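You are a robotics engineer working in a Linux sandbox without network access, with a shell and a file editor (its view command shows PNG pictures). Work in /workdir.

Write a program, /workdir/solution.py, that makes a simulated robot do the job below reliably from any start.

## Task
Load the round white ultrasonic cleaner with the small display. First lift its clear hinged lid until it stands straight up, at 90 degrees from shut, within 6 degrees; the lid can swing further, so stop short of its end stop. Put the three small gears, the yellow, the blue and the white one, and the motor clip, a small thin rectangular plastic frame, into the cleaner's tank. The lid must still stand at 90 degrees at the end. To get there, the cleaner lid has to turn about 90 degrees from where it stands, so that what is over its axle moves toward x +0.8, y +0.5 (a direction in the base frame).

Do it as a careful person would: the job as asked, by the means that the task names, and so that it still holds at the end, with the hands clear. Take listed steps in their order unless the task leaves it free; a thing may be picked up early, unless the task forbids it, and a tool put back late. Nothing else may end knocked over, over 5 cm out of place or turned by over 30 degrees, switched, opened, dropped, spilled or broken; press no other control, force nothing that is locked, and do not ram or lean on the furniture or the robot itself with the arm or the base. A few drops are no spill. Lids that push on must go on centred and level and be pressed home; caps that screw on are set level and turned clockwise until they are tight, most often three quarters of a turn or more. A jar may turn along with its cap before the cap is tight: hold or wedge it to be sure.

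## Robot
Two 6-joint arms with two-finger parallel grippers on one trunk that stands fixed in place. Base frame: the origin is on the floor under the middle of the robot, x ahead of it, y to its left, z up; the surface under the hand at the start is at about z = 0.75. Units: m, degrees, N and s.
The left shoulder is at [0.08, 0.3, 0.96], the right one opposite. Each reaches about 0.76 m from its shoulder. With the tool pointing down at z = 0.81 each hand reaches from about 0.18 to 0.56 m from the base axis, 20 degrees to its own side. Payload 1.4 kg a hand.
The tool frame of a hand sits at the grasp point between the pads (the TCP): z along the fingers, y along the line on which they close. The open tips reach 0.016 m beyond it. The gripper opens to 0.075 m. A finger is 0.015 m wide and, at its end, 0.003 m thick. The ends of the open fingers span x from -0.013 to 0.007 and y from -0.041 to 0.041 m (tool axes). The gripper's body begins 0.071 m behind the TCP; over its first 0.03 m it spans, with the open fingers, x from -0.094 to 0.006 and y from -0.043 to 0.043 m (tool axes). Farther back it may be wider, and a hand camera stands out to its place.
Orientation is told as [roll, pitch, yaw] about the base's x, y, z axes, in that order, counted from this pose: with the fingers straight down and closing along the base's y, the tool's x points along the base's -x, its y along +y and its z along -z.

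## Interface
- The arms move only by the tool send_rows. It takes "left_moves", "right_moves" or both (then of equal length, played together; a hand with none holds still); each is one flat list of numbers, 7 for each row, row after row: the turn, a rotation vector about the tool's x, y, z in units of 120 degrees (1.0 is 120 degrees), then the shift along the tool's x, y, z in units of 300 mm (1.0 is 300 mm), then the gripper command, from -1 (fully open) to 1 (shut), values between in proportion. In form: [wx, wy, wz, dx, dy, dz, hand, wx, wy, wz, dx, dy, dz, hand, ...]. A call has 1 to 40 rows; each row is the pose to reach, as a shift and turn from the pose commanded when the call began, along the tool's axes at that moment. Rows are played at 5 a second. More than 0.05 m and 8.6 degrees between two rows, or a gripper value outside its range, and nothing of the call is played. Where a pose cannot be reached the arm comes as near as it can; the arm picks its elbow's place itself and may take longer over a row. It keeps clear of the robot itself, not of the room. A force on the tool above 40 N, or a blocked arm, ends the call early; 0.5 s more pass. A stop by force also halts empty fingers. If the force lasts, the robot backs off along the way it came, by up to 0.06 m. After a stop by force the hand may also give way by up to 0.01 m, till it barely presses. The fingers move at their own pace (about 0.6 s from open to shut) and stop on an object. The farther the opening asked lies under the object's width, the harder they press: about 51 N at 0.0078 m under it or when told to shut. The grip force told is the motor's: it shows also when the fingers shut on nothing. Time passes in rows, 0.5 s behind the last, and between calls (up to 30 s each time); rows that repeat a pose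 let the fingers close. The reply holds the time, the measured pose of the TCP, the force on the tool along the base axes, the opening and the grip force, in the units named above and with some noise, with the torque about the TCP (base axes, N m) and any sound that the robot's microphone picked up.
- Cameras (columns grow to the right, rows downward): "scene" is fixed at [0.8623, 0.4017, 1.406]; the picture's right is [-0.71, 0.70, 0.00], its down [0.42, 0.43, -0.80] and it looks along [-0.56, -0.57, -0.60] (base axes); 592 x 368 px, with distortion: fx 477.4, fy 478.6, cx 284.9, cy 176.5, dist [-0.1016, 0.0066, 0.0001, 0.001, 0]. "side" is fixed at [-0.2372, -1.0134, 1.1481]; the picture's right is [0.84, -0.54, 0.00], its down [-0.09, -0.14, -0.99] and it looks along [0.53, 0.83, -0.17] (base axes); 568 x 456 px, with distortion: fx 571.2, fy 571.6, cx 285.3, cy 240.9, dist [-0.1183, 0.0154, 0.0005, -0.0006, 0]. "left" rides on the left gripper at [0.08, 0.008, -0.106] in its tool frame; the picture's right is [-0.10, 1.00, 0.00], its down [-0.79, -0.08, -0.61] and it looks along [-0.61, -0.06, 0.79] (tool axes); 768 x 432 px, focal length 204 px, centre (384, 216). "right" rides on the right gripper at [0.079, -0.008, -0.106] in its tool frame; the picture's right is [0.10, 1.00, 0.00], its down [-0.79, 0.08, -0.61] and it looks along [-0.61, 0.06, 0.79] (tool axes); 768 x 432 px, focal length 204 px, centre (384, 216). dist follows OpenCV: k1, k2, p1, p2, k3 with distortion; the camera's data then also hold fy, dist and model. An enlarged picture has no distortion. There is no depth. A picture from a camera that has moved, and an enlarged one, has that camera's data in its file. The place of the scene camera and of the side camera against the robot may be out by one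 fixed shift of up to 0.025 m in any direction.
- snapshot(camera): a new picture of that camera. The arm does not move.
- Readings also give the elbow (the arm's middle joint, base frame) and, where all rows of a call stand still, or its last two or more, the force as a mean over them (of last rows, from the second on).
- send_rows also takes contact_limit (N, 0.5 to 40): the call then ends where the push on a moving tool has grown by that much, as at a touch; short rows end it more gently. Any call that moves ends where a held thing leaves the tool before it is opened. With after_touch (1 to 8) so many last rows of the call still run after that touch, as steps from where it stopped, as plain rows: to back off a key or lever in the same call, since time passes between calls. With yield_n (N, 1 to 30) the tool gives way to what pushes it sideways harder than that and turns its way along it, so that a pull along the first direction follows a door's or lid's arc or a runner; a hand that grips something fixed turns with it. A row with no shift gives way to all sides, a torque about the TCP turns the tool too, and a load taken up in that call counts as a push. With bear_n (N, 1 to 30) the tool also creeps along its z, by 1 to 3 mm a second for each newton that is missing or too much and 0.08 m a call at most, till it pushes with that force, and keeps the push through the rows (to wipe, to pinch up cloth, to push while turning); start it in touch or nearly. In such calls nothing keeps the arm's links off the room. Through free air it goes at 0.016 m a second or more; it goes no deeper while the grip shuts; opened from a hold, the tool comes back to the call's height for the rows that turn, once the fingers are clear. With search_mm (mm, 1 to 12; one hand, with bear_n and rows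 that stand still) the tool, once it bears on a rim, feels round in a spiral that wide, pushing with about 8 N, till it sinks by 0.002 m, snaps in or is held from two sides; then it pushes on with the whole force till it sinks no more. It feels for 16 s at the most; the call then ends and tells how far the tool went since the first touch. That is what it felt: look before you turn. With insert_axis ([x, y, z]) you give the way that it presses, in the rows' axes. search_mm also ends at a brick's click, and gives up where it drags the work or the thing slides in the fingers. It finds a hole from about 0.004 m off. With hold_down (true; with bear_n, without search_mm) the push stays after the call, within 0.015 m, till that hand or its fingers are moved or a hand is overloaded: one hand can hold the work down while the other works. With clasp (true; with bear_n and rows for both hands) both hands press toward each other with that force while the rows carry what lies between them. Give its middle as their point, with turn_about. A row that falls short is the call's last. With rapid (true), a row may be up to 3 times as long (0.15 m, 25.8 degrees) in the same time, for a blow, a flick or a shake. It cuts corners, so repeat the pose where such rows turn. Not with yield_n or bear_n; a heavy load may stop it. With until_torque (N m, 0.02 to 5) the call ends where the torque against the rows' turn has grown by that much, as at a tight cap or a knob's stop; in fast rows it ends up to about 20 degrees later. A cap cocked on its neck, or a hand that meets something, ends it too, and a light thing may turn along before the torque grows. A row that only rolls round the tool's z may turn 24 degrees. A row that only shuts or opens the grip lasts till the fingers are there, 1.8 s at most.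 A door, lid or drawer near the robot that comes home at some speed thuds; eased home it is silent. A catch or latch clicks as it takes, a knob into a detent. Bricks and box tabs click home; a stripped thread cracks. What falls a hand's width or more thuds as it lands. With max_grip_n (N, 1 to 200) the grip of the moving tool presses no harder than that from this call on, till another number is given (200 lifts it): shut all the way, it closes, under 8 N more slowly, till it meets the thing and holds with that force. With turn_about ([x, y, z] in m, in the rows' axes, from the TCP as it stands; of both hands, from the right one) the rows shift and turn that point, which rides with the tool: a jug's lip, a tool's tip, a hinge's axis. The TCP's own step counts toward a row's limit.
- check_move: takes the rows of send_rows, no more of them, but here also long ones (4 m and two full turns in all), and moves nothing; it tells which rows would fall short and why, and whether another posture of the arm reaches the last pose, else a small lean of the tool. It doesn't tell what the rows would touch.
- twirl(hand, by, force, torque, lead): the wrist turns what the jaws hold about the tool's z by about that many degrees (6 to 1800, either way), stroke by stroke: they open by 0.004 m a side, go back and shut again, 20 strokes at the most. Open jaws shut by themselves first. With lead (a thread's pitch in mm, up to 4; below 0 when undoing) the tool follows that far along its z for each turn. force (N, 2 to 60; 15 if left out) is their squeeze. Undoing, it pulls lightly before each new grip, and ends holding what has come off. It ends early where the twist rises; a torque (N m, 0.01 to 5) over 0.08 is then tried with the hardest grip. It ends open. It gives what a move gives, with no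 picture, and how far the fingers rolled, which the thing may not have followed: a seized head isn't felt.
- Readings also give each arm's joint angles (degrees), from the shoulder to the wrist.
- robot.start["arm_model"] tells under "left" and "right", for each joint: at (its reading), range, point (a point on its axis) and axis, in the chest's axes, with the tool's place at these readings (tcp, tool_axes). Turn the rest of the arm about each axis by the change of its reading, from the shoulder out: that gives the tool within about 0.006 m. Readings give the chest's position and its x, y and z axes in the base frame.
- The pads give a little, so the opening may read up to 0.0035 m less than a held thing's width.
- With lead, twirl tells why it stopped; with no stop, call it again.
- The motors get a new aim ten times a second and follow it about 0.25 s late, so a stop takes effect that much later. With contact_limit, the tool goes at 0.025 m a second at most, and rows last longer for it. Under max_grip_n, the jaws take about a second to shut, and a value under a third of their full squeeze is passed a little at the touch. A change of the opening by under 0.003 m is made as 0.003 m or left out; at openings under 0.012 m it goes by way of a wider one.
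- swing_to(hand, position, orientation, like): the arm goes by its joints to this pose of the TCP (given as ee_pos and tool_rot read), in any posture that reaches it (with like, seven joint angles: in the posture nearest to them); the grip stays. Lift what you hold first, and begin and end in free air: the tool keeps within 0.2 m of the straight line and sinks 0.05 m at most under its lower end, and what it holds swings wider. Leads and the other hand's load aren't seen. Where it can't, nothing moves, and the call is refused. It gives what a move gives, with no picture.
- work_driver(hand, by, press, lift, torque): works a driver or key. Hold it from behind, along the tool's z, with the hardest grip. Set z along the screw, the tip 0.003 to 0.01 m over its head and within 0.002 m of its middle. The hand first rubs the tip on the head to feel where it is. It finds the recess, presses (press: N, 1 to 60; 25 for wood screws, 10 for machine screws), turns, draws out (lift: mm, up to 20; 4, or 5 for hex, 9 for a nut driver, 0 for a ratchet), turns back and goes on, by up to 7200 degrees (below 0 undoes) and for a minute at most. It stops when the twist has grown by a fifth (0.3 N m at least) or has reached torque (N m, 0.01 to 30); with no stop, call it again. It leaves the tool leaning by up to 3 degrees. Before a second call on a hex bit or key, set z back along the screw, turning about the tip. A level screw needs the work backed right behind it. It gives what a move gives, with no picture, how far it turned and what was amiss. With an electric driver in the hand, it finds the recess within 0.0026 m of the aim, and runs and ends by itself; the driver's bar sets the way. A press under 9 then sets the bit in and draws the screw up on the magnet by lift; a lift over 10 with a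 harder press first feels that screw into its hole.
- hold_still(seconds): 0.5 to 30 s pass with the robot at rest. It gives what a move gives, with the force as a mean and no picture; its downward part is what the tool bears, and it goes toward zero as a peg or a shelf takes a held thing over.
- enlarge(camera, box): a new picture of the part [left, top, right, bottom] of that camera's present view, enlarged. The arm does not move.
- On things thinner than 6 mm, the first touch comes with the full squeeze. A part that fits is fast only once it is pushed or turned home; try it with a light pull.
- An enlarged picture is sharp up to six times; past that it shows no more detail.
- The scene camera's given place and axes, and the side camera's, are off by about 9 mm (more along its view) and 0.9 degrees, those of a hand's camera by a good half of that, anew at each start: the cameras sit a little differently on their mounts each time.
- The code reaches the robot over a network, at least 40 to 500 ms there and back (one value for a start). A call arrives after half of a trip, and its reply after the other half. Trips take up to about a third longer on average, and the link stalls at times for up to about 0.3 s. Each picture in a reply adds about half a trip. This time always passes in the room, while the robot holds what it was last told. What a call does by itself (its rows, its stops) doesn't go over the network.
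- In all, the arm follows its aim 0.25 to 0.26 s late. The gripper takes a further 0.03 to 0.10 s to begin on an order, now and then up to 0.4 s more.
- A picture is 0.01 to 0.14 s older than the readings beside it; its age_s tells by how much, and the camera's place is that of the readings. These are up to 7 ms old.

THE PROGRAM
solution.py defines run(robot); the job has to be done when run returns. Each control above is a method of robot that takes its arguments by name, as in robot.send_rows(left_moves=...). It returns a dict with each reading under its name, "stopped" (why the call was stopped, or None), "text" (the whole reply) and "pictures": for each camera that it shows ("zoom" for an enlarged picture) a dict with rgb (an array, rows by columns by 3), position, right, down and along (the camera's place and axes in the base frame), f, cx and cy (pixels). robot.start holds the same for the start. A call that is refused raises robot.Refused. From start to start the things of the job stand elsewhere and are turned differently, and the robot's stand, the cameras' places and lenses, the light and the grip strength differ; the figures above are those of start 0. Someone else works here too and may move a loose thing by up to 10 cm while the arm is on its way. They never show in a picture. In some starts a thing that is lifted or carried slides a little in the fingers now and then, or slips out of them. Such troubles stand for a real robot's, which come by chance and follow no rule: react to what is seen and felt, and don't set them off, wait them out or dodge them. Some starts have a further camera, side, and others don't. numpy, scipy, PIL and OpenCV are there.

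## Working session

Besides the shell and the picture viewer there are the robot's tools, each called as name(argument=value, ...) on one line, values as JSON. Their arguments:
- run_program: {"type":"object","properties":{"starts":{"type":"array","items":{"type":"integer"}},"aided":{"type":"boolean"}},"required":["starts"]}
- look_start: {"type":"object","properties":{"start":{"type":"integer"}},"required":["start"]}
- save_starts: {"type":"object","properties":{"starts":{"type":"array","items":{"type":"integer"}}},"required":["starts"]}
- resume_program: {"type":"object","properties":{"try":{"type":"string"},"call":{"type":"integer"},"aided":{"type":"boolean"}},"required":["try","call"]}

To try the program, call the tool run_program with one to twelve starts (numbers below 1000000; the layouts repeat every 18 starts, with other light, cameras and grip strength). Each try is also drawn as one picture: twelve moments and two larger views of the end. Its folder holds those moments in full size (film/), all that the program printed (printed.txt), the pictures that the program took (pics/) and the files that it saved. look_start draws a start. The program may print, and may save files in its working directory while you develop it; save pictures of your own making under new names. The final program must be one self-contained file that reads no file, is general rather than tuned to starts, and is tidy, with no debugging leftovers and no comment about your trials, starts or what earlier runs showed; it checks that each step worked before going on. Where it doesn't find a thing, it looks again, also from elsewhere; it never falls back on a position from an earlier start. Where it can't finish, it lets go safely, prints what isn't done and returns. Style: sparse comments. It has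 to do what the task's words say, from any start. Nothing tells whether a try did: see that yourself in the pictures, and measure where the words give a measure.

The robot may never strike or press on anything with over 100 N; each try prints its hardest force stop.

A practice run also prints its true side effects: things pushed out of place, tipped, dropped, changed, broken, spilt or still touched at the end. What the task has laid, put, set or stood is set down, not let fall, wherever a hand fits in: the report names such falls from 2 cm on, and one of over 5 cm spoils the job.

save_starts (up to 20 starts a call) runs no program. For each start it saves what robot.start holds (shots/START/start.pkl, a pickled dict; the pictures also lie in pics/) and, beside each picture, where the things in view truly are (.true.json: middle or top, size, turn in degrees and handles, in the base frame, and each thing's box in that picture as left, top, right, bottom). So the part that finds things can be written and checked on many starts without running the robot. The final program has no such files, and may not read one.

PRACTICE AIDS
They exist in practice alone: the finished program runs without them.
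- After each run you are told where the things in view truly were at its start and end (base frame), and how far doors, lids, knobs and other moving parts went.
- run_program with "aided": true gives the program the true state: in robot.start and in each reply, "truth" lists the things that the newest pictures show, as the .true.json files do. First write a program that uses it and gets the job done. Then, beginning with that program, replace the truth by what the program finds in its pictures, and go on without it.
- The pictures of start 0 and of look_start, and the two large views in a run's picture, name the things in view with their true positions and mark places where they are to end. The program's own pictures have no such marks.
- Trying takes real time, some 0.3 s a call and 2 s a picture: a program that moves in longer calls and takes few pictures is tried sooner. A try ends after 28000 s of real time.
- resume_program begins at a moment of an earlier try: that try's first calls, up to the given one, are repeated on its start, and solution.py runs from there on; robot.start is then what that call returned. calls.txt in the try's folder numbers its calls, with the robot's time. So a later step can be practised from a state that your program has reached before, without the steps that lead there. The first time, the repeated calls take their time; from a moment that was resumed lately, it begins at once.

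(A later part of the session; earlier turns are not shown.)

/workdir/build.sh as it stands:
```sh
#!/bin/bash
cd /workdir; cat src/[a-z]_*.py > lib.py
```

```bash
cd /workdir && cat src/i_job.py
```

```text
UPRIGHT, LID_SLACK, STEP_TIME = 90.0, 3.0, 450
# Poses of the right hand for a first look round: x, y, z, the tilt away from the arm's base, and the roll.
ROUND = [(0.33, -0.30, 0.93, 0, 0), (0.30, -0.17, 0.95, 0, -8), (0.35, -0.03, 0.94, 5, -33), (0.40, -0.08, 0.92, 0, 47),
         (0.48, -0.16, 0.93, 12, -8), (0.58, -0.17, 0.905, 27, 55), (0.61, -0.24, 0.895, 30, 0), (0.40, -0.24, 0.90, 0, -60)]


def steep(toward):
    return 3 * (np.minimum(toward[:, 2], 0.93) - 0.93)


def oblique(toward):
    return -3 * np.abs(toward[:, 2] - 0.82)


def overhead(toward):
    return 6 * (toward[:, 2] - 1)


class Scout:
    """Moves the cameras and keeps what they have seen."""

    def __init__(self, robot):
        self.arms = [Arm(robot, side) for side in ("right", "left")]
        self.room = Room(self.arms)
        self.calibration = Calibration([arm.model for arm in self.arms])
        self.pictures, self.hints, self.doubts, self.last_seen = [], [], [], {}
        self.cleaner_lost, self.fallen, self.around_load = True, set(), {}

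    def travel(self, arm, goal, opening=None):
        for other in self.arms:
            if other is not arm:
                self.park(other)
        arm.follow(self.room.route(arm, goal), 0.03 if len(arm.load) else 0.04, opening)

    def park(self, arm):
        if np.abs(arm.q - arm.chain.home).max() > 0.1:
            arm.follow(self.room.route(arm, arm.chain.home), 0.04)

    def note(self, picture):
        """Use a wide picture to calibrate the arm and to learn where parts may lie."""
        picture.view.update()
        self.calibration.add(picture)
        for hint in glimpses(picture, picture.view.place + 0.2 * picture.view.axes[:, 2], 0.25):
            hint.score += 0.3 * self.has_landed(hint, picture.view.place)
            self.hints.append(hint)
        self.pictures.append(picture)
        self.room.map_table(self.pictures)

    def open_share(self, place, eye, above=0.002):
        """How much of a line of sight to the table, from a height up, some picture shows to be free air."""
        starts = place + 0.004 * along(np.arange(0, 360, 90))
        lines = starts[:, None] + np.arange(above, CEILING - TABLE, 0.004)[:, None] * (eye - place) / (eye - place)[2]
        return np.any([picture.sample(picture.wood, lines) > 0.9 for picture in self.pictures], 0).mean()

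    def has_landed(self, hint, eye):
        """Whether this may be a part that has fallen: nothing used to be there, or in front of it."""
        return hint.name in self.fallen and self.open_share(hint.place, eye) == 1

    def look(self, arm):
        picture = arm.look(WIDE)
        self.note(picture)
        arm.view = picture.view
        return picture

    def survey(self, arm):
        """Look round from fixed poses, which also calibrates the arm."""
        if arm.view:
            return
        mirror, pictures = np.sign(-arm.chain.points[0, 1]), [arm.look(WIDE)]
        for x, y, z, tilt, roll in ROUND:
            p = np.array([x, mirror * y, z])
            rot = attitude(heading(p - arm.chain.points[0]), tilt) @ turn(np.radians(-mirror * roll) * UP)
            q, reached = arm.reach(p, rot)
            if reached and self.room.gap(arm, q) > 0.02:
                self.travel(arm, q, OPEN)
                pictures.append(arm.look(WIDE))
        arm.model.wood, arm.model.tips_seen = wood_colour(pictures, self.pictures), find_fingertips(pictures)
        self.calibration.adjust()
        for picture in pictures:
            self.note(picture)
        self.calibration.fix_frame()
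        arm.view = pictures[-1].view

    def view(self, target, radius, distance, merit=steep, avoid=()):
        """Bring a camera to where it sees a ball well, and take a wide picture. Gives the arm."""
        offers = [(*self.room.viewpoint(arm, target, radius, distance, merit, avoid), arm) for arm in self.arms[:1]]
        if offers[0][0] < -2.8:
            score, q = self.room.viewpoint(self.arms[1], target, radius, distance, merit, avoid)
            offers.append((score - 1, q, self.arms[1]))
        score, q, arm = max(offers, key=lambda offer: offer[0])
        if not np.isfinite(score):
            raise Hopeless("no place to look from")
        self.survey(arm)
        self.travel(arm, q)
        self.look(arm)
        return arm

    def find_cleaner(self):
        """Find the cleaner from all pictures so far or, once it has been moved, from new ones."""
        known, first = self.room.cleaner, 0
        if known:
            first = len(self.pictures)
            for _ in range(4):
                self.view(known.middle, 0.15, 0.3, oblique, [picture.view.place for picture in self.pictures[first:]])
        for arm in self.arms:
            self.survey(arm)
            for spot in band_spots(self.pictures[first:]):
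                cleaner, close = Cleaner(spot, known.angle if known else 0.0), []
                if cleaner.fit(self.pictures[first:]) < 4:
                    continue
                self.room.cleaner = cleaner
                for _ in range(2):
                    eyes = [picture.view.place for picture in close]
                    close.append(self.view(spot, 0.1, 0.24, oblique, eyes).look_at(spot, 0.1))
                cleaner.fit(self.pictures[first:] + close)
                if any(cleaner.shift_seen(picture) is not None for picture in close):
                    self.cleaner_lost = False
                    return
        self.room.cleaner = known
        raise Hopeless("the cleaner is not to be seen")

    def cleaner_shift(self, arm):
        """What to add to a place at the cleaner to get the hand there, from a new look if that shows its body."""
        cleaner, picture = self.room.cleaner, self.look(arm)
        shift = cleaner.shift_seen(picture) if cleaner.in_view(picture) else np.zeros(3)
        if shift is None:
            self.cleaner_lost = True
            raise Trouble("the cleaner is not where it was")
        return shift - arm.drift(cleaner.middle)

    def measure_lid(self):
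        """Correct the lid's angle by where its tab is seen against the cleaner's body."""
        cleaner, eyes = self.room.cleaner, []
        origin, axes = cleaner.lid_frame(cleaner.angle)
        scores = 0.5 * (np.abs(LID_ANGLES - cleaner.angle) < 10)

        def merit(toward):
            return steep(toward) - 2 * np.abs(np.abs(toward @ cleaner.axes[:, 0]) - 0.45)
        for _ in range(5):
            eyes.append(self.view(origin + axes @ TAB_GRIP, 0.05, 0.17, merit, eyes).view.place)
            shift = cleaner.shift_seen(self.pictures[-1])
            if shift is not None:
                scores = scores + cleaner.lid_scores(self.pictures[-1], shift)
                best = LID_ANGLES[scores.argmax()]
                if scores.max() > max(1.5, scores[np.abs(LID_ANGLES - best) > 5].max() + 0.4):
                    cleaner.angle = best
                    return
        if scores.max() <= 0.5:
            self.cleaner_lost = True
            raise Trouble("the cleaner is not where it was")

    def likeliest(self, name):
        """The place with the most and best glimpses of a part, and their weight."""
        hints = [hint for hint in self.hints if hint.name == name]
        if not hints:
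            return None, 0
        places, weights = np.array([hint.place for hint in hints]), np.array([hint.score for hint in hints]) ** 6
        support = (np.linalg.norm(places[:, None] - places, axis=-1) < 0.008) * weights
        total = support.sum(1) * [0.1 ** len(self.looks_in_vain(name, place)) for place in places]
        return np.average(places, 0, support[total.argmax()]), total.max()

    def looks_in_vain(self, name, spot):
        return [eye for part, place, eye in self.doubts if part == name and np.linalg.norm(place - spot) < 0.015]

    def expect(self, name, place):
        self.last_seen[name] = place
        self.hints.append(Sighting(name, place * [1, 1, 0] + TABLE * UP, 1))

    def forget(self, spot):
        self.hints = [hint for hint in self.hints if np.linalg.norm(hint.place - spot) > 0.012]

    def unsettle(self, part):
        """Drop what is known of a part that is about to be touched."""
        self.forget(part.place)
        self.doubts = [doubt for doubt in self.doubts if doubt[0] != part.name]

    def confirm(self, arm, name, spot):
        """The part, if an enlarged picture shows it near a spot on the table, and whether the spot is bare."""
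        picture = arm.look_at(spot, 0.045 if name == CLIP else 0.04)
        shapes = [shape for shape in glimpses(picture, spot, 0.045) if shape.name == name]
        shapes = sorted((s for s in shapes if np.linalg.norm(s.place - spot) < 0.025), key=lambda s: -s.score)
        for centre, half in [(spot, 0.015)] + [(shape.place, 0.006) for shape in shapes[:1]]:
            part = locate(picture, name, centre, half)
            shape = max([s.score for s in shapes if np.linalg.norm(s.place - part.place) < 0.005], default=0)
            if part.score + shape > (1.35 if name == CLIP else 1.0):
                break
        else:
            part = next((shape for shape in shapes if self.has_landed(shape, picture.view.place)), None)
        if part:
            part.picture = picture
            part.tumbled = name in self.fallen and (part in shapes or part.score < 0.5)
            return part, False
        bare = picture.sample(picture.wood, plane_grid(spot, 0.014 if name == CLIP else 0.008, 0.001, TABLE)).mean() > 0.93
        if bare:
            self.forget(spot)
        return None, bare

    def find_on_rim(self, name):
        """A gear that has come to lie on the cleaner's rim; its yaw there is its heading from the middle."""
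        cleaner = self.room.cleaner
        picture = self.view(cleaner.middle, 0.075, 0.22, overhead).look_at(cleaner.middle, 0.075)
        spots = cleaner.middle + (MOUTH + BODY) / 2 * along(np.arange(0, 360, 20))
        gear = max((toothed(picture, name, spot, 0.012) for spot in spots), key=lambda gear: gear.score)
        gear.picture, gear.yaw = picture, heading(gear.place - cleaner.middle)
        return gear if gear.score > 0.35 else None

    def find(self, name):
        """Look at likely places, and from new standpoints, till the part is confirmed on the table."""
        centre = self.last_seen.get(name, self.room.cleaner.middle) * [1, 1, 0] + TABLE * UP
        near = name in self.fallen and self.room.cleaner.off_centre(centre) < 0.12
        if gear := near and name in GEARS and self.find_on_rim(name):
            return gear
        places = self.room.grid[10::28, 10::28][ndimage.maximum_filter(self.room.space, 21)[10::28, 10::28] > 0]
        places = [centre] + sorted(places, key=lambda place: np.linalg.norm(place - centre))
        for enough in (0.08, 0.004) * 14:
            spot, weight = self.likeliest(name)
            if weight < enough and places:
                with suppress(Hopeless):
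                    self.view(places.pop(0), 0.12, 0.24)
            elif weight > 0.004:
                eye = spot + UP
                with suppress(Hopeless):
                    arm = self.view(spot, 0.04, 0.18, steep, self.looks_in_vain(name, spot))
                    part, eye = self.confirm(arm, name, spot)[0], arm.view.place
                    if part and self.open_share(part.place, eye, 0.002 if name == CLIP else 0.012) > 0.92:
                        self.last_seen[name] = part.place
                        return part
                self.doubts.append((name, spot, eye))
        raise Hopeless("the " + name + " is not to be seen")

    def find_in_tank(self, name, let_go):
        """The part, known by its looks, as something new on the tank's floor, or by lying where it was let go."""
        cleaner, eyes = self.room.cleaner, []
        inside = cleaner.off_centre(let_go) < MOUTH and let_go[2] < cleaner.middle[2]
        overhang = 0 if inside else 0.025 if name == CLIP else 0.005
        taken = np.any([mask for other, mask in self.around_load.items() if other != name], 0)
        for _ in range(2):
            picture = self.view(cleaner.floor, 0.05, 0.22, overhead, eyes).look_at(cleaner.floor, 0.055)
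            eyes.append(picture.view.place)
            grid, covered = covering(picture, cleaner.floor)
            covered &= cleaner.in_sight(grid, eyes[-1], overhang)
            below = inside & (np.linalg.norm((grid - let_go)[..., :2], axis=-1) < 0.015)
            part = locate(picture, name, cleaner.floor, 0.043)
            clear = cleaner.in_sight(part.place, eyes[-1], overhang)
            found = [part] if clear and part.score > (0.6 if name == CLIP else 0.45) else []
            for new in (patches(covered & ~taken), patches(covered & below)):
                if new.sum() * TANK_STEP ** 2 > 50e-6:
                    found.append(Sighting(name, grid[new].mean(0) - DISC_TOP * UP, 0, part.yaw))
            if found:
                self.around_load[name] = ndimage.binary_dilation(patches(covered), iterations=4)
                return found[0]
        return None


class Job:
    """The steps of the job, each checked and tried again where it fails."""

    def __init__(self, robot):
        self.robot, self.scout = robot, Scout(robot)
        self.arms, self.room = self.scout.arms, self.scout.room
        self.loader, self.picked, self.missed, self.blocked = self.arms[0], None, [], []
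        self.let_go, self.in_tank, self.dropped = {}, {}, set()

    def approach(self, plan, opening=None):
        self.scout.travel(plan.arm, plan.arm.reach(plan.p + plan.way[0], plan.rot)[0], opening)

    def withdraw(self, arm):
        """Go back up the line that the hand came down."""
        plan = arm.way_out
        if not len(arm.load) and arm.asked < plan.opening:
            arm.set_jaws(plan.opening, 4)
        arm.go(plan.p + plan.away, plan.rot, 0.02)
        arm.way_out = None

    def swing_lid(self, arm, steps):
        """Pinch the lid's tab by its sides and take it along its arc."""
        cleaner = self.room.cleaner
        plan = tab_plan(arm, *lid_poses(cleaner, *steps[0]))
        self.approach(plan, TAB_OPENING)
        shift, arm.way_out = self.scout.cleaner_shift(arm), plan
        arm.close_in(plan.p + shift, plan.rot, 0.5 * plan.away, [0.002, 0.003, 0.002])
        arm.set_jaws(0, 7, max_grip_n=5)
        if abs(arm.opening - 2 * TAB[1, 1]) > 0.005:
            raise Trouble("the fingers missed the lid's tab")

        def pinch_angle():
            p, rot = arm.pose()
            return cleaner.angle_of(p + rot @ PAD - shift)
        offset = pinch_angle() - cleaner.angle
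        shares = np.linspace(0, len(steps) - 1, 4 * len(steps))[1:]
        fine = np.stack([np.interp(shares, np.arange(len(steps)), column) for column in steps.T], 1)
        p, rot = map(np.array, zip(*(lid_poses(cleaner, *step) for step in fine + [offset, 0, 0, 0])))
        try:
            arm.follow(arm.reach(p + shift, rot)[0], 0.008)
            short = UPRIGHT - (pinch_angle() - offset)
            if abs(short) > 1:
                arm.go(lid_poses(cleaner, *fine[-1] + [offset + 0.7 * short, 0, 0, 0])[0] + shift, rot[-1], 0.008)
        finally:
            cleaner.angle, arm.way_out = pinch_angle() - offset, tab_plan(arm, *arm.pose())
        self.withdraw(arm)

    def raise_lid(self):
        """Measure the lid and swing it till it stands upright."""
        cleaner = self.room.cleaner
        for swings_left in (2, 1, 0):
            if cleaner.angle > 0:
                self.scout.measure_lid()
            if abs(cleaner.angle - UPRIGHT) < LID_SLACK or not swings_left:
                break
            cost, steps, arm = *plan_lid(self.room, self.arms[0], UPRIGHT), self.arms[0]
            if cost > 6:
                self.scout.survey(self.arms[1])
                other_cost, other_steps = plan_lid(self.room, self.arms[1], UPRIGHT)
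                if other_cost < cost - 5:
                    steps, arm = other_steps, self.arms[1]
            if steps is None:
                raise Trouble("the lid is out of reach")
            self.swing_lid(arm, steps)
        if abs(cleaner.angle - UPRIGHT) >= LID_SLACK:
            raise Trouble(f"the lid stands at {cleaner.angle:.0f} degrees")

    def choose_grasp(self, part):
        """The best grasp, if need be after more looks at what stands round the part."""
        fresh = [self.scout.pictures[-1], part.picture]
        for looks_left in (2, 1, 0):
            clutter = Clutter(part, self.scout.pictures, fresh, self.room)
            plan = plan_grasp(self.room, self.loader, part, clutter, failed=self.missed)
            if plan is None or plan.gap < -0.004 or (plan.gap < 0 and not looks_left):
                other = plan_grasp(self.room, self.other(self.loader), part, clutter, failed=self.missed)
                if other and not other.arm.view and (plan is None or other.gap > plan.gap):
                    self.scout.survey(other.arm)
                    other = plan_grasp(self.room, other.arm, part, clutter, failed=self.missed)
                plan = max(filter(None, [plan, other]), key=lambda plan: plan.gap, default=None)
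            if plan is None or plan.gap > 0.004 or not looks_left:
                break

            def telling(toward):
                return 0.5 * steep(toward) + 4 * self.room.against_table(clutter.looming, toward)
            arm = self.scout.view(part.place, 0.04, 0.18, telling, [picture.view.place for picture in fresh[::2]])
            seen = self.scout.confirm(arm, part.name, part.place)[0]
            fresh += [self.scout.pictures[-1], seen.picture] if seen else []
        if plan is None or plan.gap < -0.004:
            raise Trouble("the " + part.name + " is out of reach")
        return plan

    def other(self, arm):
        return self.arms[arm is self.arms[0]]

    def pick(self, part):
        """Pinch a part and lift it. Gives the plan that was followed."""
        plan = self.choose_grasp(part)
        arm = plan.arm
        self.approach(plan, plan.opening)
        arm.way_out = plan
        if plan.tilt < 40:
            arm.go(plan.p + np.interp(plan.tilt, [15, 45], [0.4, 1]) * plan.away, plan.rot, 0.025)
        self.scout.look(arm)
        seen, bare = self.scout.confirm(arm, part.name, part.place)
        shift = (seen or part).place - part.place
        if bare or np.linalg.norm(shift) > 0.006:
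            raise Trouble("the " + part.name + " has been moved")
        plan.p += shift - arm.drift(plan.p)
        self.scout.unsettle(part)
        self.missed.append(plan)
        creep = 0.002 * plan.rot[:, 2] * [1, 1, 0]  # Slanted fingers slide forward as they settle on the table.
        press = np.interp(np.linalg.norm((plan.p - arm.chain.points[0])[:2]), [0.3, 0.5], [0.003, 0.005])
        arm.close_in(plan.p - creep, plan.rot, 0.2 * plan.away, [0.0025, 0.003, 0.0015], press)
        arm.set_jaws(0, 7, max_grip_n=12)
        if not part.fills(arm.opening, plan.rot[:, 1]):
            self.withdraw(arm)
            self.scout.look(arm)
            raise Trouble("the fingers missed the " + part.name)
        arm.load, self.picked, self.missed = (part.corners() + shift - plan.p) @ plan.rot, (part.name, plan), []
        self.withdraw(arm)
        return plan

    def set_down(self, name, plan):
        """Lower the load along the plan's way and let it go."""
        arm, path = plan.arm, [plan.arm.q]
        for offset in plan.way[1:]:
            path += list(arm.straight(plan.p + offset, plan.rot, path[-1]))
        arm.way_out = plan
        arm.follow(path[1:], 0.015)
        if np.linalg.norm(plan.p + plan.way[-1] - arm.pose()[0]) > 0.012:
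            raise Trouble("something is in the hand's way")
        arm.close_in(plan.p, plan.rot, 0.2 * plan.away, [0.005, 0.005, 0.005])
        self.let_go[name], arm.load = plan.p + plan.rot @ arm.load.mean(0), NOTHING
        self.dropped.discard(name)
        self.withdraw(arm)

    def lay_aside(self, name, plan):
        """Set the load down as it was picked up, there or elsewhere."""
        plan.opening, plan.p = plan.arm.opening + RELEASE, plan.p + 0.001 * UP
        self.approach(plan)
        self.set_down(name, plan)
        self.scout.expect(name, self.let_go.pop(name))

    def load(self, name):
        """Bring a part into the tank, by way of the other hand if the one that reaches it fits in badly."""
        for may_hand_over in (True, False):
            self.scout.survey(self.loader)
            grasp = self.pick(self.scout.find(name))
            arm = grasp.arm
            plan = plan_placing(self.room, arm, grasp.rot, self.beside(name), self.blocked)
            if may_hand_over and (plan is None or plan.gap < 0.003):
                if handover := plan_handover(self.room, arm, name, grasp.tilt, self.scout.pictures):
                    self.loader = self.other(arm)
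                    self.lay_aside(name, handover)
                    continue
            if plan is None:
                raise Trouble("the tank is out of reach")
            plan.way = way_over_rim(self.room, plan)
            self.approach(plan)
            plan.p += self.scout.cleaner_shift(arm)
            self.blocked.append(plan)
            return self.set_down(name, plan)

    def beside(self, name):
        return [part for other, part in self.in_tank.items() if other != name]

    def is_in_tank(self, name):
        """Whether a part that has left the fingers near the tank is seen in it."""
        near = name in self.let_go and self.room.cleaner.off_centre(self.let_go[name]) < 0.12
        if part := near and self.scout.find_in_tank(name, self.let_go[name]):
            self.in_tank[name] = part
        return bool(part)

    def fetch(self, name):
        if self.blocked:
            self.raise_lid()
        if not self.is_in_tank(name):
            self.load(name)
        self.blocked = []
        if not self.is_in_tank(name):
            raise Trouble("the " + name + " is not seen in the tank")

    def recover(self):
        """After a failed step, get the hands back into free air, and empty."""
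        for arm in self.arms:
            if len(arm.load):
                load, arm.load = arm.load, NOTHING
                arm.set_jaws(0, 5)
                arm.load = load if arm.opening > EMPTY else NOTHING
                if not len(arm.load):
                    name = self.picked[0]
                    self.let_go[name] = self.scout.last_seen[name] = arm.pose()[0]
                    self.scout.fallen.add(name)
                    if arm.pose()[0][2] > self.room.cleaner.floor[2] + 0.025:
                        self.dropped.add(name)
            if arm.way_out:
                self.withdraw(arm)
            if not arm.in_step:
                arm.regain_step()
            if len(arm.load):
                self.lay_aside(*self.picked)

    def clock(self):
        return max(arm.reply["clock"] for arm in self.arms)

    def attempt(self, step, *arguments):
        """Do a step, anew if it fails. Gives what kept it from being done, or None."""
        patience, deadline = 8, self.clock() + STEP_TIME
        while patience > 0 and self.clock() < deadline:
            try:
                if self.scout.cleaner_lost:
                    self.scout.find_cleaner()
                return step(*arguments)
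            except (Trouble, ValueError, self.robot.Refused) as error:
                trouble, patience = str(error), patience - (4 if isinstance(error, Hopeless) else 1)
            for _ in range(3):
                with suppress(Trouble, self.robot.Refused):
                    self.recover()
                    break
        return trouble

    def run(self):
        """Gives what is not done."""
        undone = {"opening the lid": self.attempt(self.raise_lid)}
        if undone["opening the lid"]:
            undone["loading the tank"] = "the lid is not open"
        else:
            for name in 2 * PARTS:
                if undone.get("loading the " + name, True):
                    undone["loading the " + name] = self.attempt(self.fetch, name)
            for name in self.dropped & set(self.in_tank):
                undone["setting the " + name + " down"] = "it slipped from the fingers into the tank"
            undone["keeping the lid upright"] = self.attempt(self.raise_lid)
        for arm in self.arms:
            with suppress(Trouble, self.robot.Refused):
                self.scout.park(arm)
        return {step: trouble for step, trouble in undone.items() if trouble}


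def run(robot):
    for step, trouble in Job(robot).run().items():
        print(f"Not done: {step} ({trouble})")
```

```bash
cd /workdir && cat src/g_room.py src/h_plans.py
```

```text
CEILING = TABLE + 0.07  # Loose things on the table are taken to be no taller.
STAND = np.array([[-0.2, -0.44, 0.0], [0.165, 0.44, 0.878]])
MOTOR = np.vstack([0.021 * along(np.arange(0, 360, 45)) + 0.04 * UP, 0.018 * UP])
LINK_RADII, BERTH = np.repeat([0.04, 0.034, 0.012, 0.033], [8, 3, 8, 1]), 0.045
RAISING = [(0, -1, 0, 0, 0, 0), (0, -0.7, -0.3, 1, 0, 0)]


class Clutter:
    """What may stand round a part: all the space above the table through which no picture shows bare wood."""

    STEP = 0.0025

    def __init__(self, part, pictures, fresh, room):
        heights = np.arange(TABLE + self.STEP, CEILING, self.STEP)
        cells = plane_grid(part.place, 0.23, self.STEP, 0) + heights[:, None, None, None] * UP
        self.corner = cells[0, 0, 0]

        def bare(picture, mask, where):
            return picture.sample(mask, where.reshape(-1, *where.shape[2:])).reshape(where.shape[:-1])

        free = np.zeros(cells.shape[:-1], bool)
        for picture in pictures:
            free |= bare(picture, picture.wood, cells) > 0.9
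        seen_free = seen = np.False_
        for picture in fresh:
            mask = np.where(picture.hidden, np.nan, picture.wood).astype(np.float32)
            cv2.fillConvexPoly(mask, cv2.convexHull(picture.project(part.corners(0.002)).astype(np.int32)), 1)
            values = bare(picture, mask, cells)
            free |= values > 0.9
            seen_free, seen = seen_free | (values[:3] > 0.5), seen | np.isfinite(values[:3])
        free[:3] &= seen_free | ~seen
        free |= (room.cleaner.off_centre(cells[0]) < BODY + 0.008) | (room.at(room.beyond_edge, cells[0]) > 0.01)
        solid = ndimage.binary_opening(~free, np.ones((1, 2, 2)))
        solid = np.logical_or.accumulate(solid[::-1])[::-1]
        near = np.linalg.norm((cells - part.place)[..., :2], axis=-1) < 0.05
        self.looming = RANDOM.permutation(cells[solid & near & (cells[..., 2] > TABLE + 0.015)])[:200]
        solid[:, [0, -1]] = solid[:, :, [0, -1]] = True
        depth = ndimage.distance_transform_edt(solid)
        self.field = self.STEP * np.where(solid, 0.5 - depth, ndimage.distance_transform_edt(~solid) - 0.5)

    def distance(self, points):
        index = np.moveaxis((points - self.corner) / self.STEP, -1, 0)[[2, 0, 1]]
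        aside = ndimage.map_coordinates(self.field, index, order=1, mode="nearest")
        above = points[..., 2] - CEILING
        return np.where(above > 0, np.hypot(np.maximum(aside, 0), above), aside)


def carried(p, rot, points):
    """Points of the tool frame in the base frame, for poses in batches."""
    return p[..., None, :] + points @ rot.swapaxes(-1, -2)


def link_balls(rot, joints, axes):
    """The middles of balls that fill the cranked forearm, the wrist, and the motor that juts out from it."""
    shoulder, elbow, wrist, motor, roll = (joints[..., j:j + 1, :] for j in range(1, 6))
    crank = elbow + 0.06 * unit(np.cross(wrist - elbow, np.cross(UP, elbow - shoulder + wrist - shoulder)))
    forearm = crank + np.linspace(0, 1, 7)[:, None] * (wrist - crank)
    barrel = roll + np.linspace(-0.04, 0.04, 3)[:, None] * rot[..., None, :, 2]
    across, outward = axes[..., 3, :], axes[..., 4, :]
    outward = outward * np.sign(((motor - roll)[..., 0, :] * outward).sum(-1, keepdims=True))
    motor = motor + MOTOR @ np.stack([across, np.cross(across, outward), outward], -2)
    return np.concatenate([elbow, forearm, barrel, motor], -2)


class Room:
    """What an arm must keep clear of while the other is parked, and ways round it."""

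    def __init__(self, arms):
        self.arms, self.cleaner, self.parked = arms, None, {}
        self.map_table([])
        for arm, other in zip(arms, arms[::-1]):
            p, rot, joints, axes = other.model.frames(other.chain.home)
            hand = carried(p, rot, np.array([[-0.03, 0, -0.04], [0.06, 0, -0.11]]))
            self.parked[arm] = cKDTree(np.vstack([link_balls(rot, joints, axes)[LINK_RADII > 0.03], hand]))

    def map_table(self, pictures):
        """Note how much open table there is round each point of a grid, and how far it lies beyond the table's edge."""
        self.grid, bare = bare_table(pictures)
        self.space = TABLE_STEP * ndimage.distance_transform_edt(ndimage.binary_closing(bare, iterations=2))
        top = np.uint8(bare)
        if bare.any():
            cv2.fillConvexPoly(top, cv2.convexHull(cv2.findNonZero(top)), 1)
        self.beyond_edge = TABLE_STEP * ndimage.distance_transform_edt(top == 0)

    def at(self, layer, points):
        index = np.moveaxis((points - self.grid[0, 0])[..., :2] / TABLE_STEP, -1, 0)
        return ndimage.map_coordinates(layer, index, order=1)

    def exposure(self, path):
        """The length of a path of points, along the first axis, that is not above open table; the tank counts double."""
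        middles = (path[1:] + path[:-1]) / 2
        share = np.clip(1 - self.at(self.space, middles) / 0.04, 0, 1) + (self.cleaner.off_centre(middles) < BODY)
        return (share * np.linalg.norm(np.diff(path, axis=0), axis=-1)).sum(0)

    def against_table(self, points, toward):
        """The share of points that have open table behind them, as seen from each of some directions."""
        behind = points - toward[:, None] * (points[:, 2:] - TABLE) / np.maximum(toward[:, None, 2:], 0.01)
        return (self.at(self.space, behind) > 0.004).sum(1) / max(len(points), 1)

    def fixed_distance(self, arm, points, cleaner=True):
        gaps = [box_distance(points, STAND), self.parked[arm].query(points)[0] - 0.075]
        if cleaner and self.cleaner:
            gaps.append(self.cleaner.distance(points))
        return np.min(gaps, 0)

    def link_gap(self, arm, q):
        return (self.fixed_distance(arm, link_balls(*arm.model.frames(q)[1:])) - LINK_RADII).min(-1)

    def gap(self, arm, q):
        """How far the arm and its load are from anything, the loose things taken at their tallest."""
        points = carried(*arm.model.frames(q)[:2], np.vstack([hand_points(arm.opening), arm.load]))
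        ceiling = CEILING if self.cleaner else TABLE + RIM + 0.01
        gaps = np.minimum(self.fixed_distance(arm, points), points[..., 2] - ceiling)
        return np.minimum(gaps.min(-1), self.link_gap(arm, q))

    def route(self, arm, goal):
        """Joint angles to go through to the goal, on a short way that keeps well clear."""
        ends = np.array([arm.q, goal])
        end_places, end_gaps = arm.model.frames(ends)[0], self.gap(arm, ends)
        end_gaps = end_gaps - 0.25 * np.abs(end_gaps) - 0.002

        def cost(a, b):
            q = np.linspace(a, b, int(np.abs(b - a).max() / 0.04) + 3)
            p, rot, _, _ = arm.model.frames(q)
            away, gaps = np.linalg.norm(p[:, None] - end_places, axis=-1), self.gap(arm, q)
            least = gaps[gaps < (end_gaps + 0.15 * away).min(1)].min(initial=BERTH)
            risk = 20 * self.exposure(p + rot @ arm.load.mean(0)) if len(arm.load) else 0
            return length(a, b) + risk + 20 * (1 - least / BERTH) ** 2 if least > 0.01 else np.inf

        def length(a, b):
            return np.linalg.norm((a - b) * [2, 2, 2, 1, 1, 0.5], axis=-1)

        ways = [(cost(arm.q, goal), [goal])]
        if ways[0][0] < length(arm.q, goal) + 0.2:
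            return [goal]
        blend = arm.q + RANDOM.uniform(-0.1, 1.1, (400, 1)) * (goal - arm.q)
        stops = blend + RANDOM.normal(size=(400, 6)) * RANDOM.uniform(0.05, 0.6, (400, 1))
        stops = stops[self.gap(arm, stops) > BERTH]
        stops = stops[np.argsort(length(stops, arm.q) + length(stops, goal))][:120:3]
        raised = [end + size * np.array(way) for end in ends for size in (0.15, 0.3, 0.6) for way in RAISING]
        stops = np.clip(np.vstack([stops, raised]), arm.chain.low, arm.chain.high)
        outward, inward = np.array([(cost(arm.q, stop), cost(stop, goal)) for stop in stops]).T
        ways += [(total, [stop, goal]) for total, stop in zip(outward + inward, stops)]
        least = outward[:, None] + length(stops[:, None], stops) + inward
        for i, j in zip(*np.unravel_index(np.argsort(least, None)[:150], least.shape)):
            if least[i, j] < min(total for total, _ in ways) - 0.2:
                ways.append((outward[i] + cost(stops[i], stops[j]) + inward[j], [stops[i], stops[j], goal]))
        total, way = min(ways, key=lambda offer: offer[0])
        if not np.isfinite(total):
            raise Trouble("no clear way for the arm")
        return way

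    def viewpoint(self, arm, target, radius, distance, merit, avoid):
        """The score and the joint angles of the best look at a ball; merit rates directions from it to the camera."""
        n = 1500
        rot = attitude(heading(target - arm.chain.points[0]), RANDOM.uniform(-10, 75, n))
        rot = rot @ turn(RANDOM.normal(0, 0.25, (n, 1)) * [1, 0, 0]) @ turn(RANDOM.uniform(-1.9, 1.9, (n, 1)) * UP)
        ranges = distance * RANDOM.uniform(0.95, 1.5, n)
        rays = unit(np.c_[RANDOM.uniform(-0.45, np.maximum(0.14 - radius / ranges, -0.4)), RANDOM.uniform(-0.35, 0.35, n),
                          np.ones(n)])
        p = target - (rot @ (arm.model.camera_place + rays * ranges[:, None])[..., None])[..., 0]
        toward = -(rot @ rays[..., None])[..., 0]
        q, good = arm.reach(p, rot)
        scores = merit(toward) - ranges / distance - 0.15 * np.abs(q - arm.q).max(1) - 0.6 * np.abs(rot[:, 2, 1])
        scores -= arm.chain.strain(q)
        for eye in avoid:
            scores -= 2 * np.maximum(0, 0.6 - np.linalg.norm(toward - unit(eye - target), axis=1))
        if self.cleaner and self.cleaner.off_centre(target) > BODY:
            sight = target + toward[:, None] * np.linspace(0.02, 0.15, 10)[:, None]
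            scores -= 2 * (self.cleaner.distance(sight).min(1) < 0.005)
        gaps = np.zeros(n)
        if good.any():
            gaps[good] = self.gap(arm, q[good])
        scores = np.where(gaps > 0.028, scores - 2 * np.maximum(0, 1 - gaps / BERTH), -np.inf)
        return scores.max(), q[scores.argmax()]


TAB_GRIP, PAD = np.array([0.0725, 0, 0.003]), np.array([0.0005, 0, 0.011])
TAB_OPENING, TAB_WAY, RELEASE = 0.044, 0.035, 0.005
TANK_WAY, OVER_RIM, TILTS = (DEPTH + 0.028) * UP, 0.009, range(-10, 56, 5)


class Plan:
    """A pose of the tool, reached by way of some offsets from it and left along a straight line to p + away."""

    def __init__(self, arm, p, rot, away, opening, gap):
        self.arm, self.p, self.rot, self.away = arm, p, rot, away
        self.opening, self.gap, self.way = opening, gap, [away, 0.3 * away]

    @property
    def tilt(self):
        return np.degrees(np.arctan2(-self.rot[2, 0], -self.rot[2, 2]))


def crowding(gap, enough):
    return 3 * np.maximum(0, 1 - gap / enough) ** 2


def effort(room, arm, p, rot, away):
    """A cost for the arm's posture along these ways in, infinite where it cannot go."""
    q, reached = arm.reach(p[:, None] + np.linspace(0, 1, 5)[:, None] * away[:, None], rot[:, None])
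    links = room.link_gap(arm, q).min(1)
    return np.where(reached.all(1) & (links > 0.005), 0.5 * arm.chain.strain(q).max(1) + crowding(links, 0.022), np.inf)


def likeness(rot, plans):
    """A cost for holding the tool as in plans that have failed."""
    return sum(0.6 * np.exp(-(np.linalg.norm(turn_of(plan.rot.T @ rot), axis=1) / 0.5) ** 2) for plan in plans)


def cheapest(arm, p, rot, away, opening, gap, cost):
    i = cost.argmin()
    return Plan(arm, p[i], rot[i], away[i], opening[i], gap[i]) if np.isfinite(cost[i]) else None


def plan_grasp(room, arm, part, clutter, tilts=TILTS, failed=()):
    """A way to pinch a part where it lies, if possible unlike the plans that failed, or None."""
    radial = heading(part.place - arm.chain.points[0])
    choices = np.meshgrid(np.arange(-120, 121, 6), tilts, [0.004, 0.008], [0, 0.007] if part.name == CLIP else 0)
    yaw, tilt, spare, short = (g.ravel() for g in choices)
    rot = attitude(radial + yaw, tilt)
    p = part.place - pinch_offset(rot) - short[:, None] * along(radial + yaw)
    away = unit(UP - rot[:, :, 2])
    away *= (CEILING + 0.025 - TABLE) / away[:, 2:]
    opening = np.minimum(2 * (part.half_width(rot[:, :, 1]) + spare), OPEN)
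    cost = np.abs(tilt - 8) / 40 + 3 * (tilt > 50) + np.abs(yaw) / 250 + 0.6 * (spare < 0.005) + (short > 0)
    cost += effort(room, arm, p, rot, away)
    askew = np.abs((radial + yaw - part.yaw + 90) % 180 - 90)
    if part.name == CLIP:
        cost += (np.minimum(askew, 90 - askew) / 20) ** 2 + 1.2 * (askew > 45)
    elif part.place[2] > CEILING:
        cost += (askew / 20) ** 2
    hand, gap = carried(p, rot, hand_points(opening)), np.inf
    camera_margin = 0.1 * np.maximum(hand_points(0)[:, 0] - 0.01, 0)
    for share in (0, 0.15, 0.4, 0.7, 1):
        points = hand + share * away[:, None]
        gap = np.minimum(gap, (clutter.distance(points) - camera_margin).min(1))
        points[..., 2] = np.maximum(points[..., 2], part.place[2] + 0.009)
        gap = np.minimum(gap, room.fixed_distance(arm, points).min(1) - 0.003)
    return cheapest(arm, p, rot, away, opening, gap, cost + crowding(gap, 0.009) + likeness(rot, failed))


def tank_gaps(cleaner, points, offsets):
    """How far sets of points stay from the tank's wall, and from the lid, when shifted by each of the offsets."""
    gaps = []
    for offset in offsets:
        at = points + offset[..., None, :]
        at[..., 2] = np.maximum(at[..., 2], cleaner.floor[2] + 0.015)
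        gaps.append([cleaner.distance(at, lid=False).min(1), cleaner.lid_distance(at, cleaner.angle).min(1)])
    return np.min(gaps, 0)


def plan_placing(room, arm, held, taken, failed):
    """A way to set the load, picked up with the tool's axes at held, on the tank's floor beside the parts taken."""
    cleaner, opening, load = room.cleaner, arm.opening + RELEASE, arm.load
    hand, centre = hand_points(opening), load.mean(0)
    radial, size = heading(cleaner.middle - arm.chain.points[0]), np.linalg.norm(load - centre, axis=1).mean()
    low, high = np.array([[radial - 120, -5, -0.4, -0.036, -0.036, 0.003], [radial + 120, 55, 0.4, 0.036, 0.036, 0.014]])
    tried = RANDOM.uniform(low, high, (3000, 6))
    for spread in (0.1, 0.06, 0.035, 0.02, 0):
        yaw, tilt, lean, x, y, drop = tried.T
        rot = attitude(yaw, tilt) @ turn(lean[:, None] * [1, 0, 0])
        spot = cleaner.floor + np.c_[x, y, 0 * x] @ cleaner.axes.T
        height = np.maximum(drop - (hand @ rot[:, 2].T).min(0), 0.001 - (load @ rot[:, 2].T).min(0))
        p = spot - (rot @ centre) * [1, 1, 0] + height[:, None] * UP
        away = TANK_WAY + 0 * p
        gap, lid_gap = tank_gaps(cleaner, carried(p, rot, hand), np.outer([0, 0.3, 0.6, 1], TANK_WAY))
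        extent = cleaner.off_centre(carried(p, rot, load)).max(1)
        fall, slant = height + rot[:, 2] @ centre, np.arccos(np.clip(rot[:, 2] @ held[2], -1, 1))
        cost = slant + (fall / 0.016) ** 2 + (fall / 0.016) ** 6 - 10 * np.hypot(x, y) + crowding(MOUTH - extent, 0.01)
        cost += crowding(gap, 0.014) + crowding(lid_gap, 0.025) + 5 * (np.minimum(gap, lid_gap) < 0.003)
        cost += likeness(rot, failed)
        for other in taken:
            apart = (spot - other.place) * [1, 1, 0]
            overlap = size + other.half_width(unit(apart)) + 0.002 - np.linalg.norm(apart, axis=1)
            cost += 0.006 / size ** 2 * np.maximum(0, overlap)
        best, rest = np.split(np.argsort(cost), [400])
        cost[best] += effort(room, arm, p[best], rot[best], away[best])
        cost[rest] = np.inf
        tried = np.repeat(tried[np.argsort(cost)[:40]], 20, 0)
        tried = np.clip(tried + spread * (high - low) * RANDOM.normal(size=tried.shape), low, high)
    gap = np.minimum(gap, lid_gap)
    return cheapest(arm, p, rot, away, opening + 0 * gap, gap, np.where(gap > 0.001, cost, np.inf))


def way_over_rim(room, plan):
    """Offsets that bring the load from beside the cleaner low over its rim, and at once down, to a plan's pose."""
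    arm, cleaner = plan.arm, room.cleaner
    points = carried(plan.p, plan.rot, np.vstack([hand_points(arm.opening), arm.load]))
    (p, rot), spot = arm.pose(), plan.p + plan.rot @ arm.load.mean(0)
    level = (cleaner.middle - spot) * [1, 1, 0] + (cleaner.middle[2] + OVER_RIM - points[:, 2].min()) * UP

    def ways(tried):
        side, veer, radius, share = tried.T[..., None]
        outside, inside = level + (BODY + 0.03) * along(side[:, 0]), level + radius * along((side + veer)[:, 0])
        below = inside * (1 - share * [1, 1, 0]) - 2 * OVER_RIM * UP
        return np.array([outside, inside, below, 0.015 * UP + 0 * below])

    def cost_of(tried):
        way = ways(tried)
        gap, lid_gap = tank_gaps(cleaner, points, subdivided(way, 4)[:-1])
        start = p + rot @ arm.load.mean(0) - spot + 0 * way[:1]
        cost = 20 * room.exposure(spot + subdivided([*start, *way[:-1]], 30))
        cost += crowding(gap, 0.014) + crowding(lid_gap, 0.025)
        cost += sum(effort(room, arm, plan.p + a, plan.rot[None], b - a) for a, b in (way[:2], way[1::2])) / 2
        return np.where(np.minimum(gap, lid_gap) > min(plan.gap, 0.006), cost, np.inf)
    best, cost = search(cost_of, [0, -60, 0, 0], [360, 60, 0.045, 0.5], 400, 120)
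    return list(ways(best[None])[:, 0]) if np.isfinite(cost) else plan.way


def lid_poses(cleaner, angle, flip, tilt, lean):
    """Poses that hold the lid's tab by its sides."""
    rot = cleaner.axes @ attitude(180 + flip, tilt) @ turn(np.radians(lean)[..., None] * [1, 0, 0])
    origin, axes = cleaner.lid_frame(angle)
    return origin + axes @ TAB_GRIP - rot @ PAD, rot


def tab_plan(arm, p, rot):
    return Plan(arm, p, rot, TAB_WAY * unit(UP - rot[:, 2]), TAB_OPENING, 0)


def plan_lid(room, arm, goal):
    """The cost and the steps (angle, flip, tilt, lean) of the best way to take the lid to an angle by its tab."""
    cleaner, best = room.cleaner, (np.inf, None)
    angles = np.linspace(cleaner.angle, goal, int(abs(goal - cleaner.angle) / 10.1) + 2)
    tilt, lean = (g.ravel() for g in np.meshgrid(np.arange(-25, 71, 5), np.arange(-20, 21, 4)))
    change = ((tilt[:, None] - tilt) / 14) ** 2 + ((lean[:, None] - lean) / 8) ** 2
    for flip in (0, 180):
        total, came_from = np.zeros(len(tilt)), []
        for angle in angles:
            p, rot = lid_poses(cleaner, angle, flip, tilt, lean)
            q, reached = arm.reach(p, rot)
            if not reached.any():
                total += np.inf
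                break
            hand = carried(p, rot, hand_points(2 * TAB[1, 1]))
            gap = np.minimum(cleaner.distance(hand, lid=False), cleaner.lid_distance(hand, angle, tab=False)).min(1)
            others = np.minimum(room.fixed_distance(arm, hand, cleaner=False), hand[..., 2] - CEILING).min(1)
            cost = crowding(gap, 0.003) + crowding(others, 0.01) + (lean / 10) ** 2 + ((tilt - 35) / 60) ** 2
            cost += 0.5 * arm.chain.strain(q) + np.where(reached, 0, np.inf)
            if angle in angles[[0, -1]]:
                cost += np.where(arm.reach(p + TAB_WAY * unit(UP - rot[:, :, 2]), rot)[1], 0, np.inf)
            came_from.append((total + change).argmin(1))
            total = (total + change).min(1) + cost
        if total.min() < best[0]:
            states = [total.argmin()]
            for back in came_from[:0:-1]:
                states.insert(0, back[states[0]])
            best = total.min(), np.c_[angles, flip + 0 * angles, tilt[states], lean[states]]
    return best


def plan_handover(room, arm, name, tilt, pictures):
    """A way to lay a part, held at this tilt, on a bare place where the other arm can pinch it."""
    spots = room.grid[::4, ::4].reshape(-1, 3)
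    space = np.minimum(room.space[::4, ::4].ravel(), room.cleaner.off_centre(spots) - BODY - 0.02)
    spots, cost = spots[space > 0.03], crowding(space[space > 0.03], 0.08)
    tilts = {hand: tilt - np.array([0, 8, 16]) * (tilt > 20) if hand is arm else TILTS for hand in room.arms}
    for hand in room.arms:
        rot = attitude(heading((spots - hand.chain.points[0]).T), np.median(tilts[hand]))
        cost += effort(room, hand, spots - pinch_offset(rot), rot, 0.1 * UP + 0 * spots)
    for _ in range(8):
        if not np.isfinite(cost).any():
            break
        spot = spots[cost.argmin()]
        cost[np.linalg.norm(spots - spot, axis=1) < 0.035] = np.inf
        part = Sighting(name, spot, 0, heading(spot - arm.chain.points[0]))
        clutter = Clutter(part, pictures, [], room)
        plans = {hand: plan_grasp(room, hand, part, clutter, tilts[hand]) for hand in room.arms}
        if all(plan and plan.gap > 0.005 for plan in plans.values()):
            return plans[arm]
    return None
```

```bash
cd /workdir && ./build.sh && awk 'length>125' lib.py | wc -l && (time python3 mock2.py 14) 2>&1 | tail -20; cat mk.sh; cat dev.py | head -60
```

```text
0
mock: set yellow gear inside True drop 9
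mock: set blue gear inside True drop 12
mock: set white gear inside True drop 11
mock: set motor clip inside False drop 7
mock: set motor clip inside True drop 9
14 lid 89.8

real	1m22.401s
user	1m23.472s
sys	0m4.352s
#!/bin/bash
cd /workdir; ./build.sh; cat lib.py dev.py tracer.py $1 > solution.py; python3 -m py_compile solution.py


import pickle, types, time
np.set_printoptions(precision=1, suppress=True, linewidth=200)
def freeze(p):
    v=p.view
    return dict(jpg=cv2.imencode('.png',p.rgb)[1],k=p.k,place=v.place,axes=v.axes,q=v.q,opening=v.opening,mount=v.model.mount(),links=v.links,nominal=(v.model.camera_place,v.model.camera_axes),wood=getattr(v.model,'wood',None),slack=v.slack)
def thaw(d):
    p=Picture.__new__(Picture);p.rgb=cv2.imdecode(d['jpg'],1);p.k=d['k']
    m=types.SimpleNamespace(mount=lambda:d['mount'],camera_place=d['nominal'][0],camera_axes=d['nominal'][1],wood=d.get('wood'))
    p.view=View.__new__(View);p.view.__dict__.update(place=d['place'],axes=d['axes'],q=d['q'],opening=d['opening'],model=m,links=d['links'],slack=d.get('slack'));return p
```

```bash
cd /workdir && (python3 mock2.py 7:0.3 2>&1 | tail -12 &) ; (python3 mock2.py 8:0.3 2>&1 | tail -12) ; sleep 20; head -30 mock2.py; ./mk.sh; wc -l solution.py
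```

```text
Traceback (most recent call last):
  File "/workdir/mock2.py", line 59, in <module>
    for n in sys.argv[1:]: go(int(n.split(':')[0]),int((n+':0').split(':')[1]))
                                                   ~~~^^^^^^^^^^^^^^^^^^^^^^^^
ValueError: invalid literal for int() with base 10: '0.3'
Traceback (most recent call last):
  File "/workdir/mock2.py", line 59, in <module>
    for n in sys.argv[1:]: go(int(n.split(':')[0]),int((n+':0').split(':')[1]))
                                                   ~~~^^^^^^^^^^^^^^^^^^^^^^^^
ValueError: invalid literal for int() with base 10: '0.3'
"""Stand-in with stubbed vision and a toy gripper: catches plain errors in the job's logic."""
import sys,os
from mock import *
from an7 import things
NM={.018:'yellow gear',.015:'blue gear',.016:'white gear',.032:CLIP}
class Toy(Mock):
    def __init__(s,n,slip=0):
        super().__init__(n);T=things(n);s.slip=slip;s.cmd={}
        s.parts={NM[k[1]]:[np.r_[t['centre'][:2],TABLE],t['yaw']+90] for k,t in T.items() if k[0] in('spur gear','motor clip')}
        l=T['cleaner lid',0];piv=np.array(l['pivot']);u=unit((np.array(l['handles'][0])-piv)*[1,1,0])
        s.c=Cleaner(piv+.069*u,0.);s.c.pose[5]=np.radians(heading(u));s.held=None;s.n=0
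    def swing_to(s,hand,position,orientation,like=None):
        R=Rotation.from_euler('xyz',orientation,degrees=True).as_matrix()@DOWNWARD
        s.q[hand]=s.ch[hand].solve(np.array(position),R,s.q[hand])[0];s.cmd[hand]=s.q[hand];return s.state()
    def send_rows(s,**k):
        h='left' if 'left_moves' in k else 'right';real=s.q[h].copy();s.q[h]=s.cmd.get(h,real);s.trail=[];super().send_rows(**k);s.cmd[h]=s.q[h]
        for q in s.trail: real=np.clip(real,q-JOINT_LAG,q+JOINT_LAG)
        s.q[h]=real
        p,R=s.job.arms[h=='left'].model.frames(s.q[h])[:2];tip=p+R@[0,0,.012];stop=None
        if s.w[h]>.005 and s.held:
            if s.held!='lid':
                inside=np.linalg.norm((tip-s.c.middle)[:2])<.05;z=.781 if inside else TABLE
                print('mock: set',s.held,'inside',inside,'drop %.0f'%((tip[2]-z)*1000));s.parts[s.held][0]=np.r_[tip[:2],z]
            s.held=None
        if s.w[h]<.005:
            if not s.held:
                if np.linalg.norm(tip-(lambda o,A:o+A@TAB_GRIP)(*s.c.lid_frame(s.c.angle)))<.012:s.held='lid'
                for n,(at,_) in s.parts.items():
                    if np.linalg.norm(tip-at)<.012:s.held=n;s.n=0
            if s.held=='lid':
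1984 solution.py
```

```bash
cd /workdir && (python3 mock2.py 7:2 2>&1 | tail -12 &) ; (python3 mock2.py 8:3 2>&1 | tail -12) ; sleep 20
```

```text
mock: slip yellow gear
mock: slip yellow gear
mock: set yellow gear inside True drop 15
mock: set blue gear inside True drop 14
mock: set white gear inside True drop 13
mock: set motor clip inside True drop 14
clock 174 cpu 81 pics 54 mb 425 ['KIN right 89.9', 'LID 90.5 true -0.0', 'arm was stopped: held thing left tool pl', 'arm was stopped: held thing left tool pl', 'LID 90.5 true -0.0']
7 lid 90.4
mock: slip yellow gear
mock: slip yellow gear
mock: slip yellow gear
mock: set yellow gear inside True drop 14
mock: set blue gear inside True drop 13
mock: set white gear inside True drop 14
mock: set motor clip inside True drop 16
clock 180 cpu 86 pics 59 mb 439 ['KIN right 89.9', 'LID 90.5 true -0.0', 'arm was stopped: held thing left tool pl', 'arm was stopped: held thing left tool pl', 'arm was stopped: held thing left tool pl', 'LID 90.5 true -0.0']
8 lid 90.3
```

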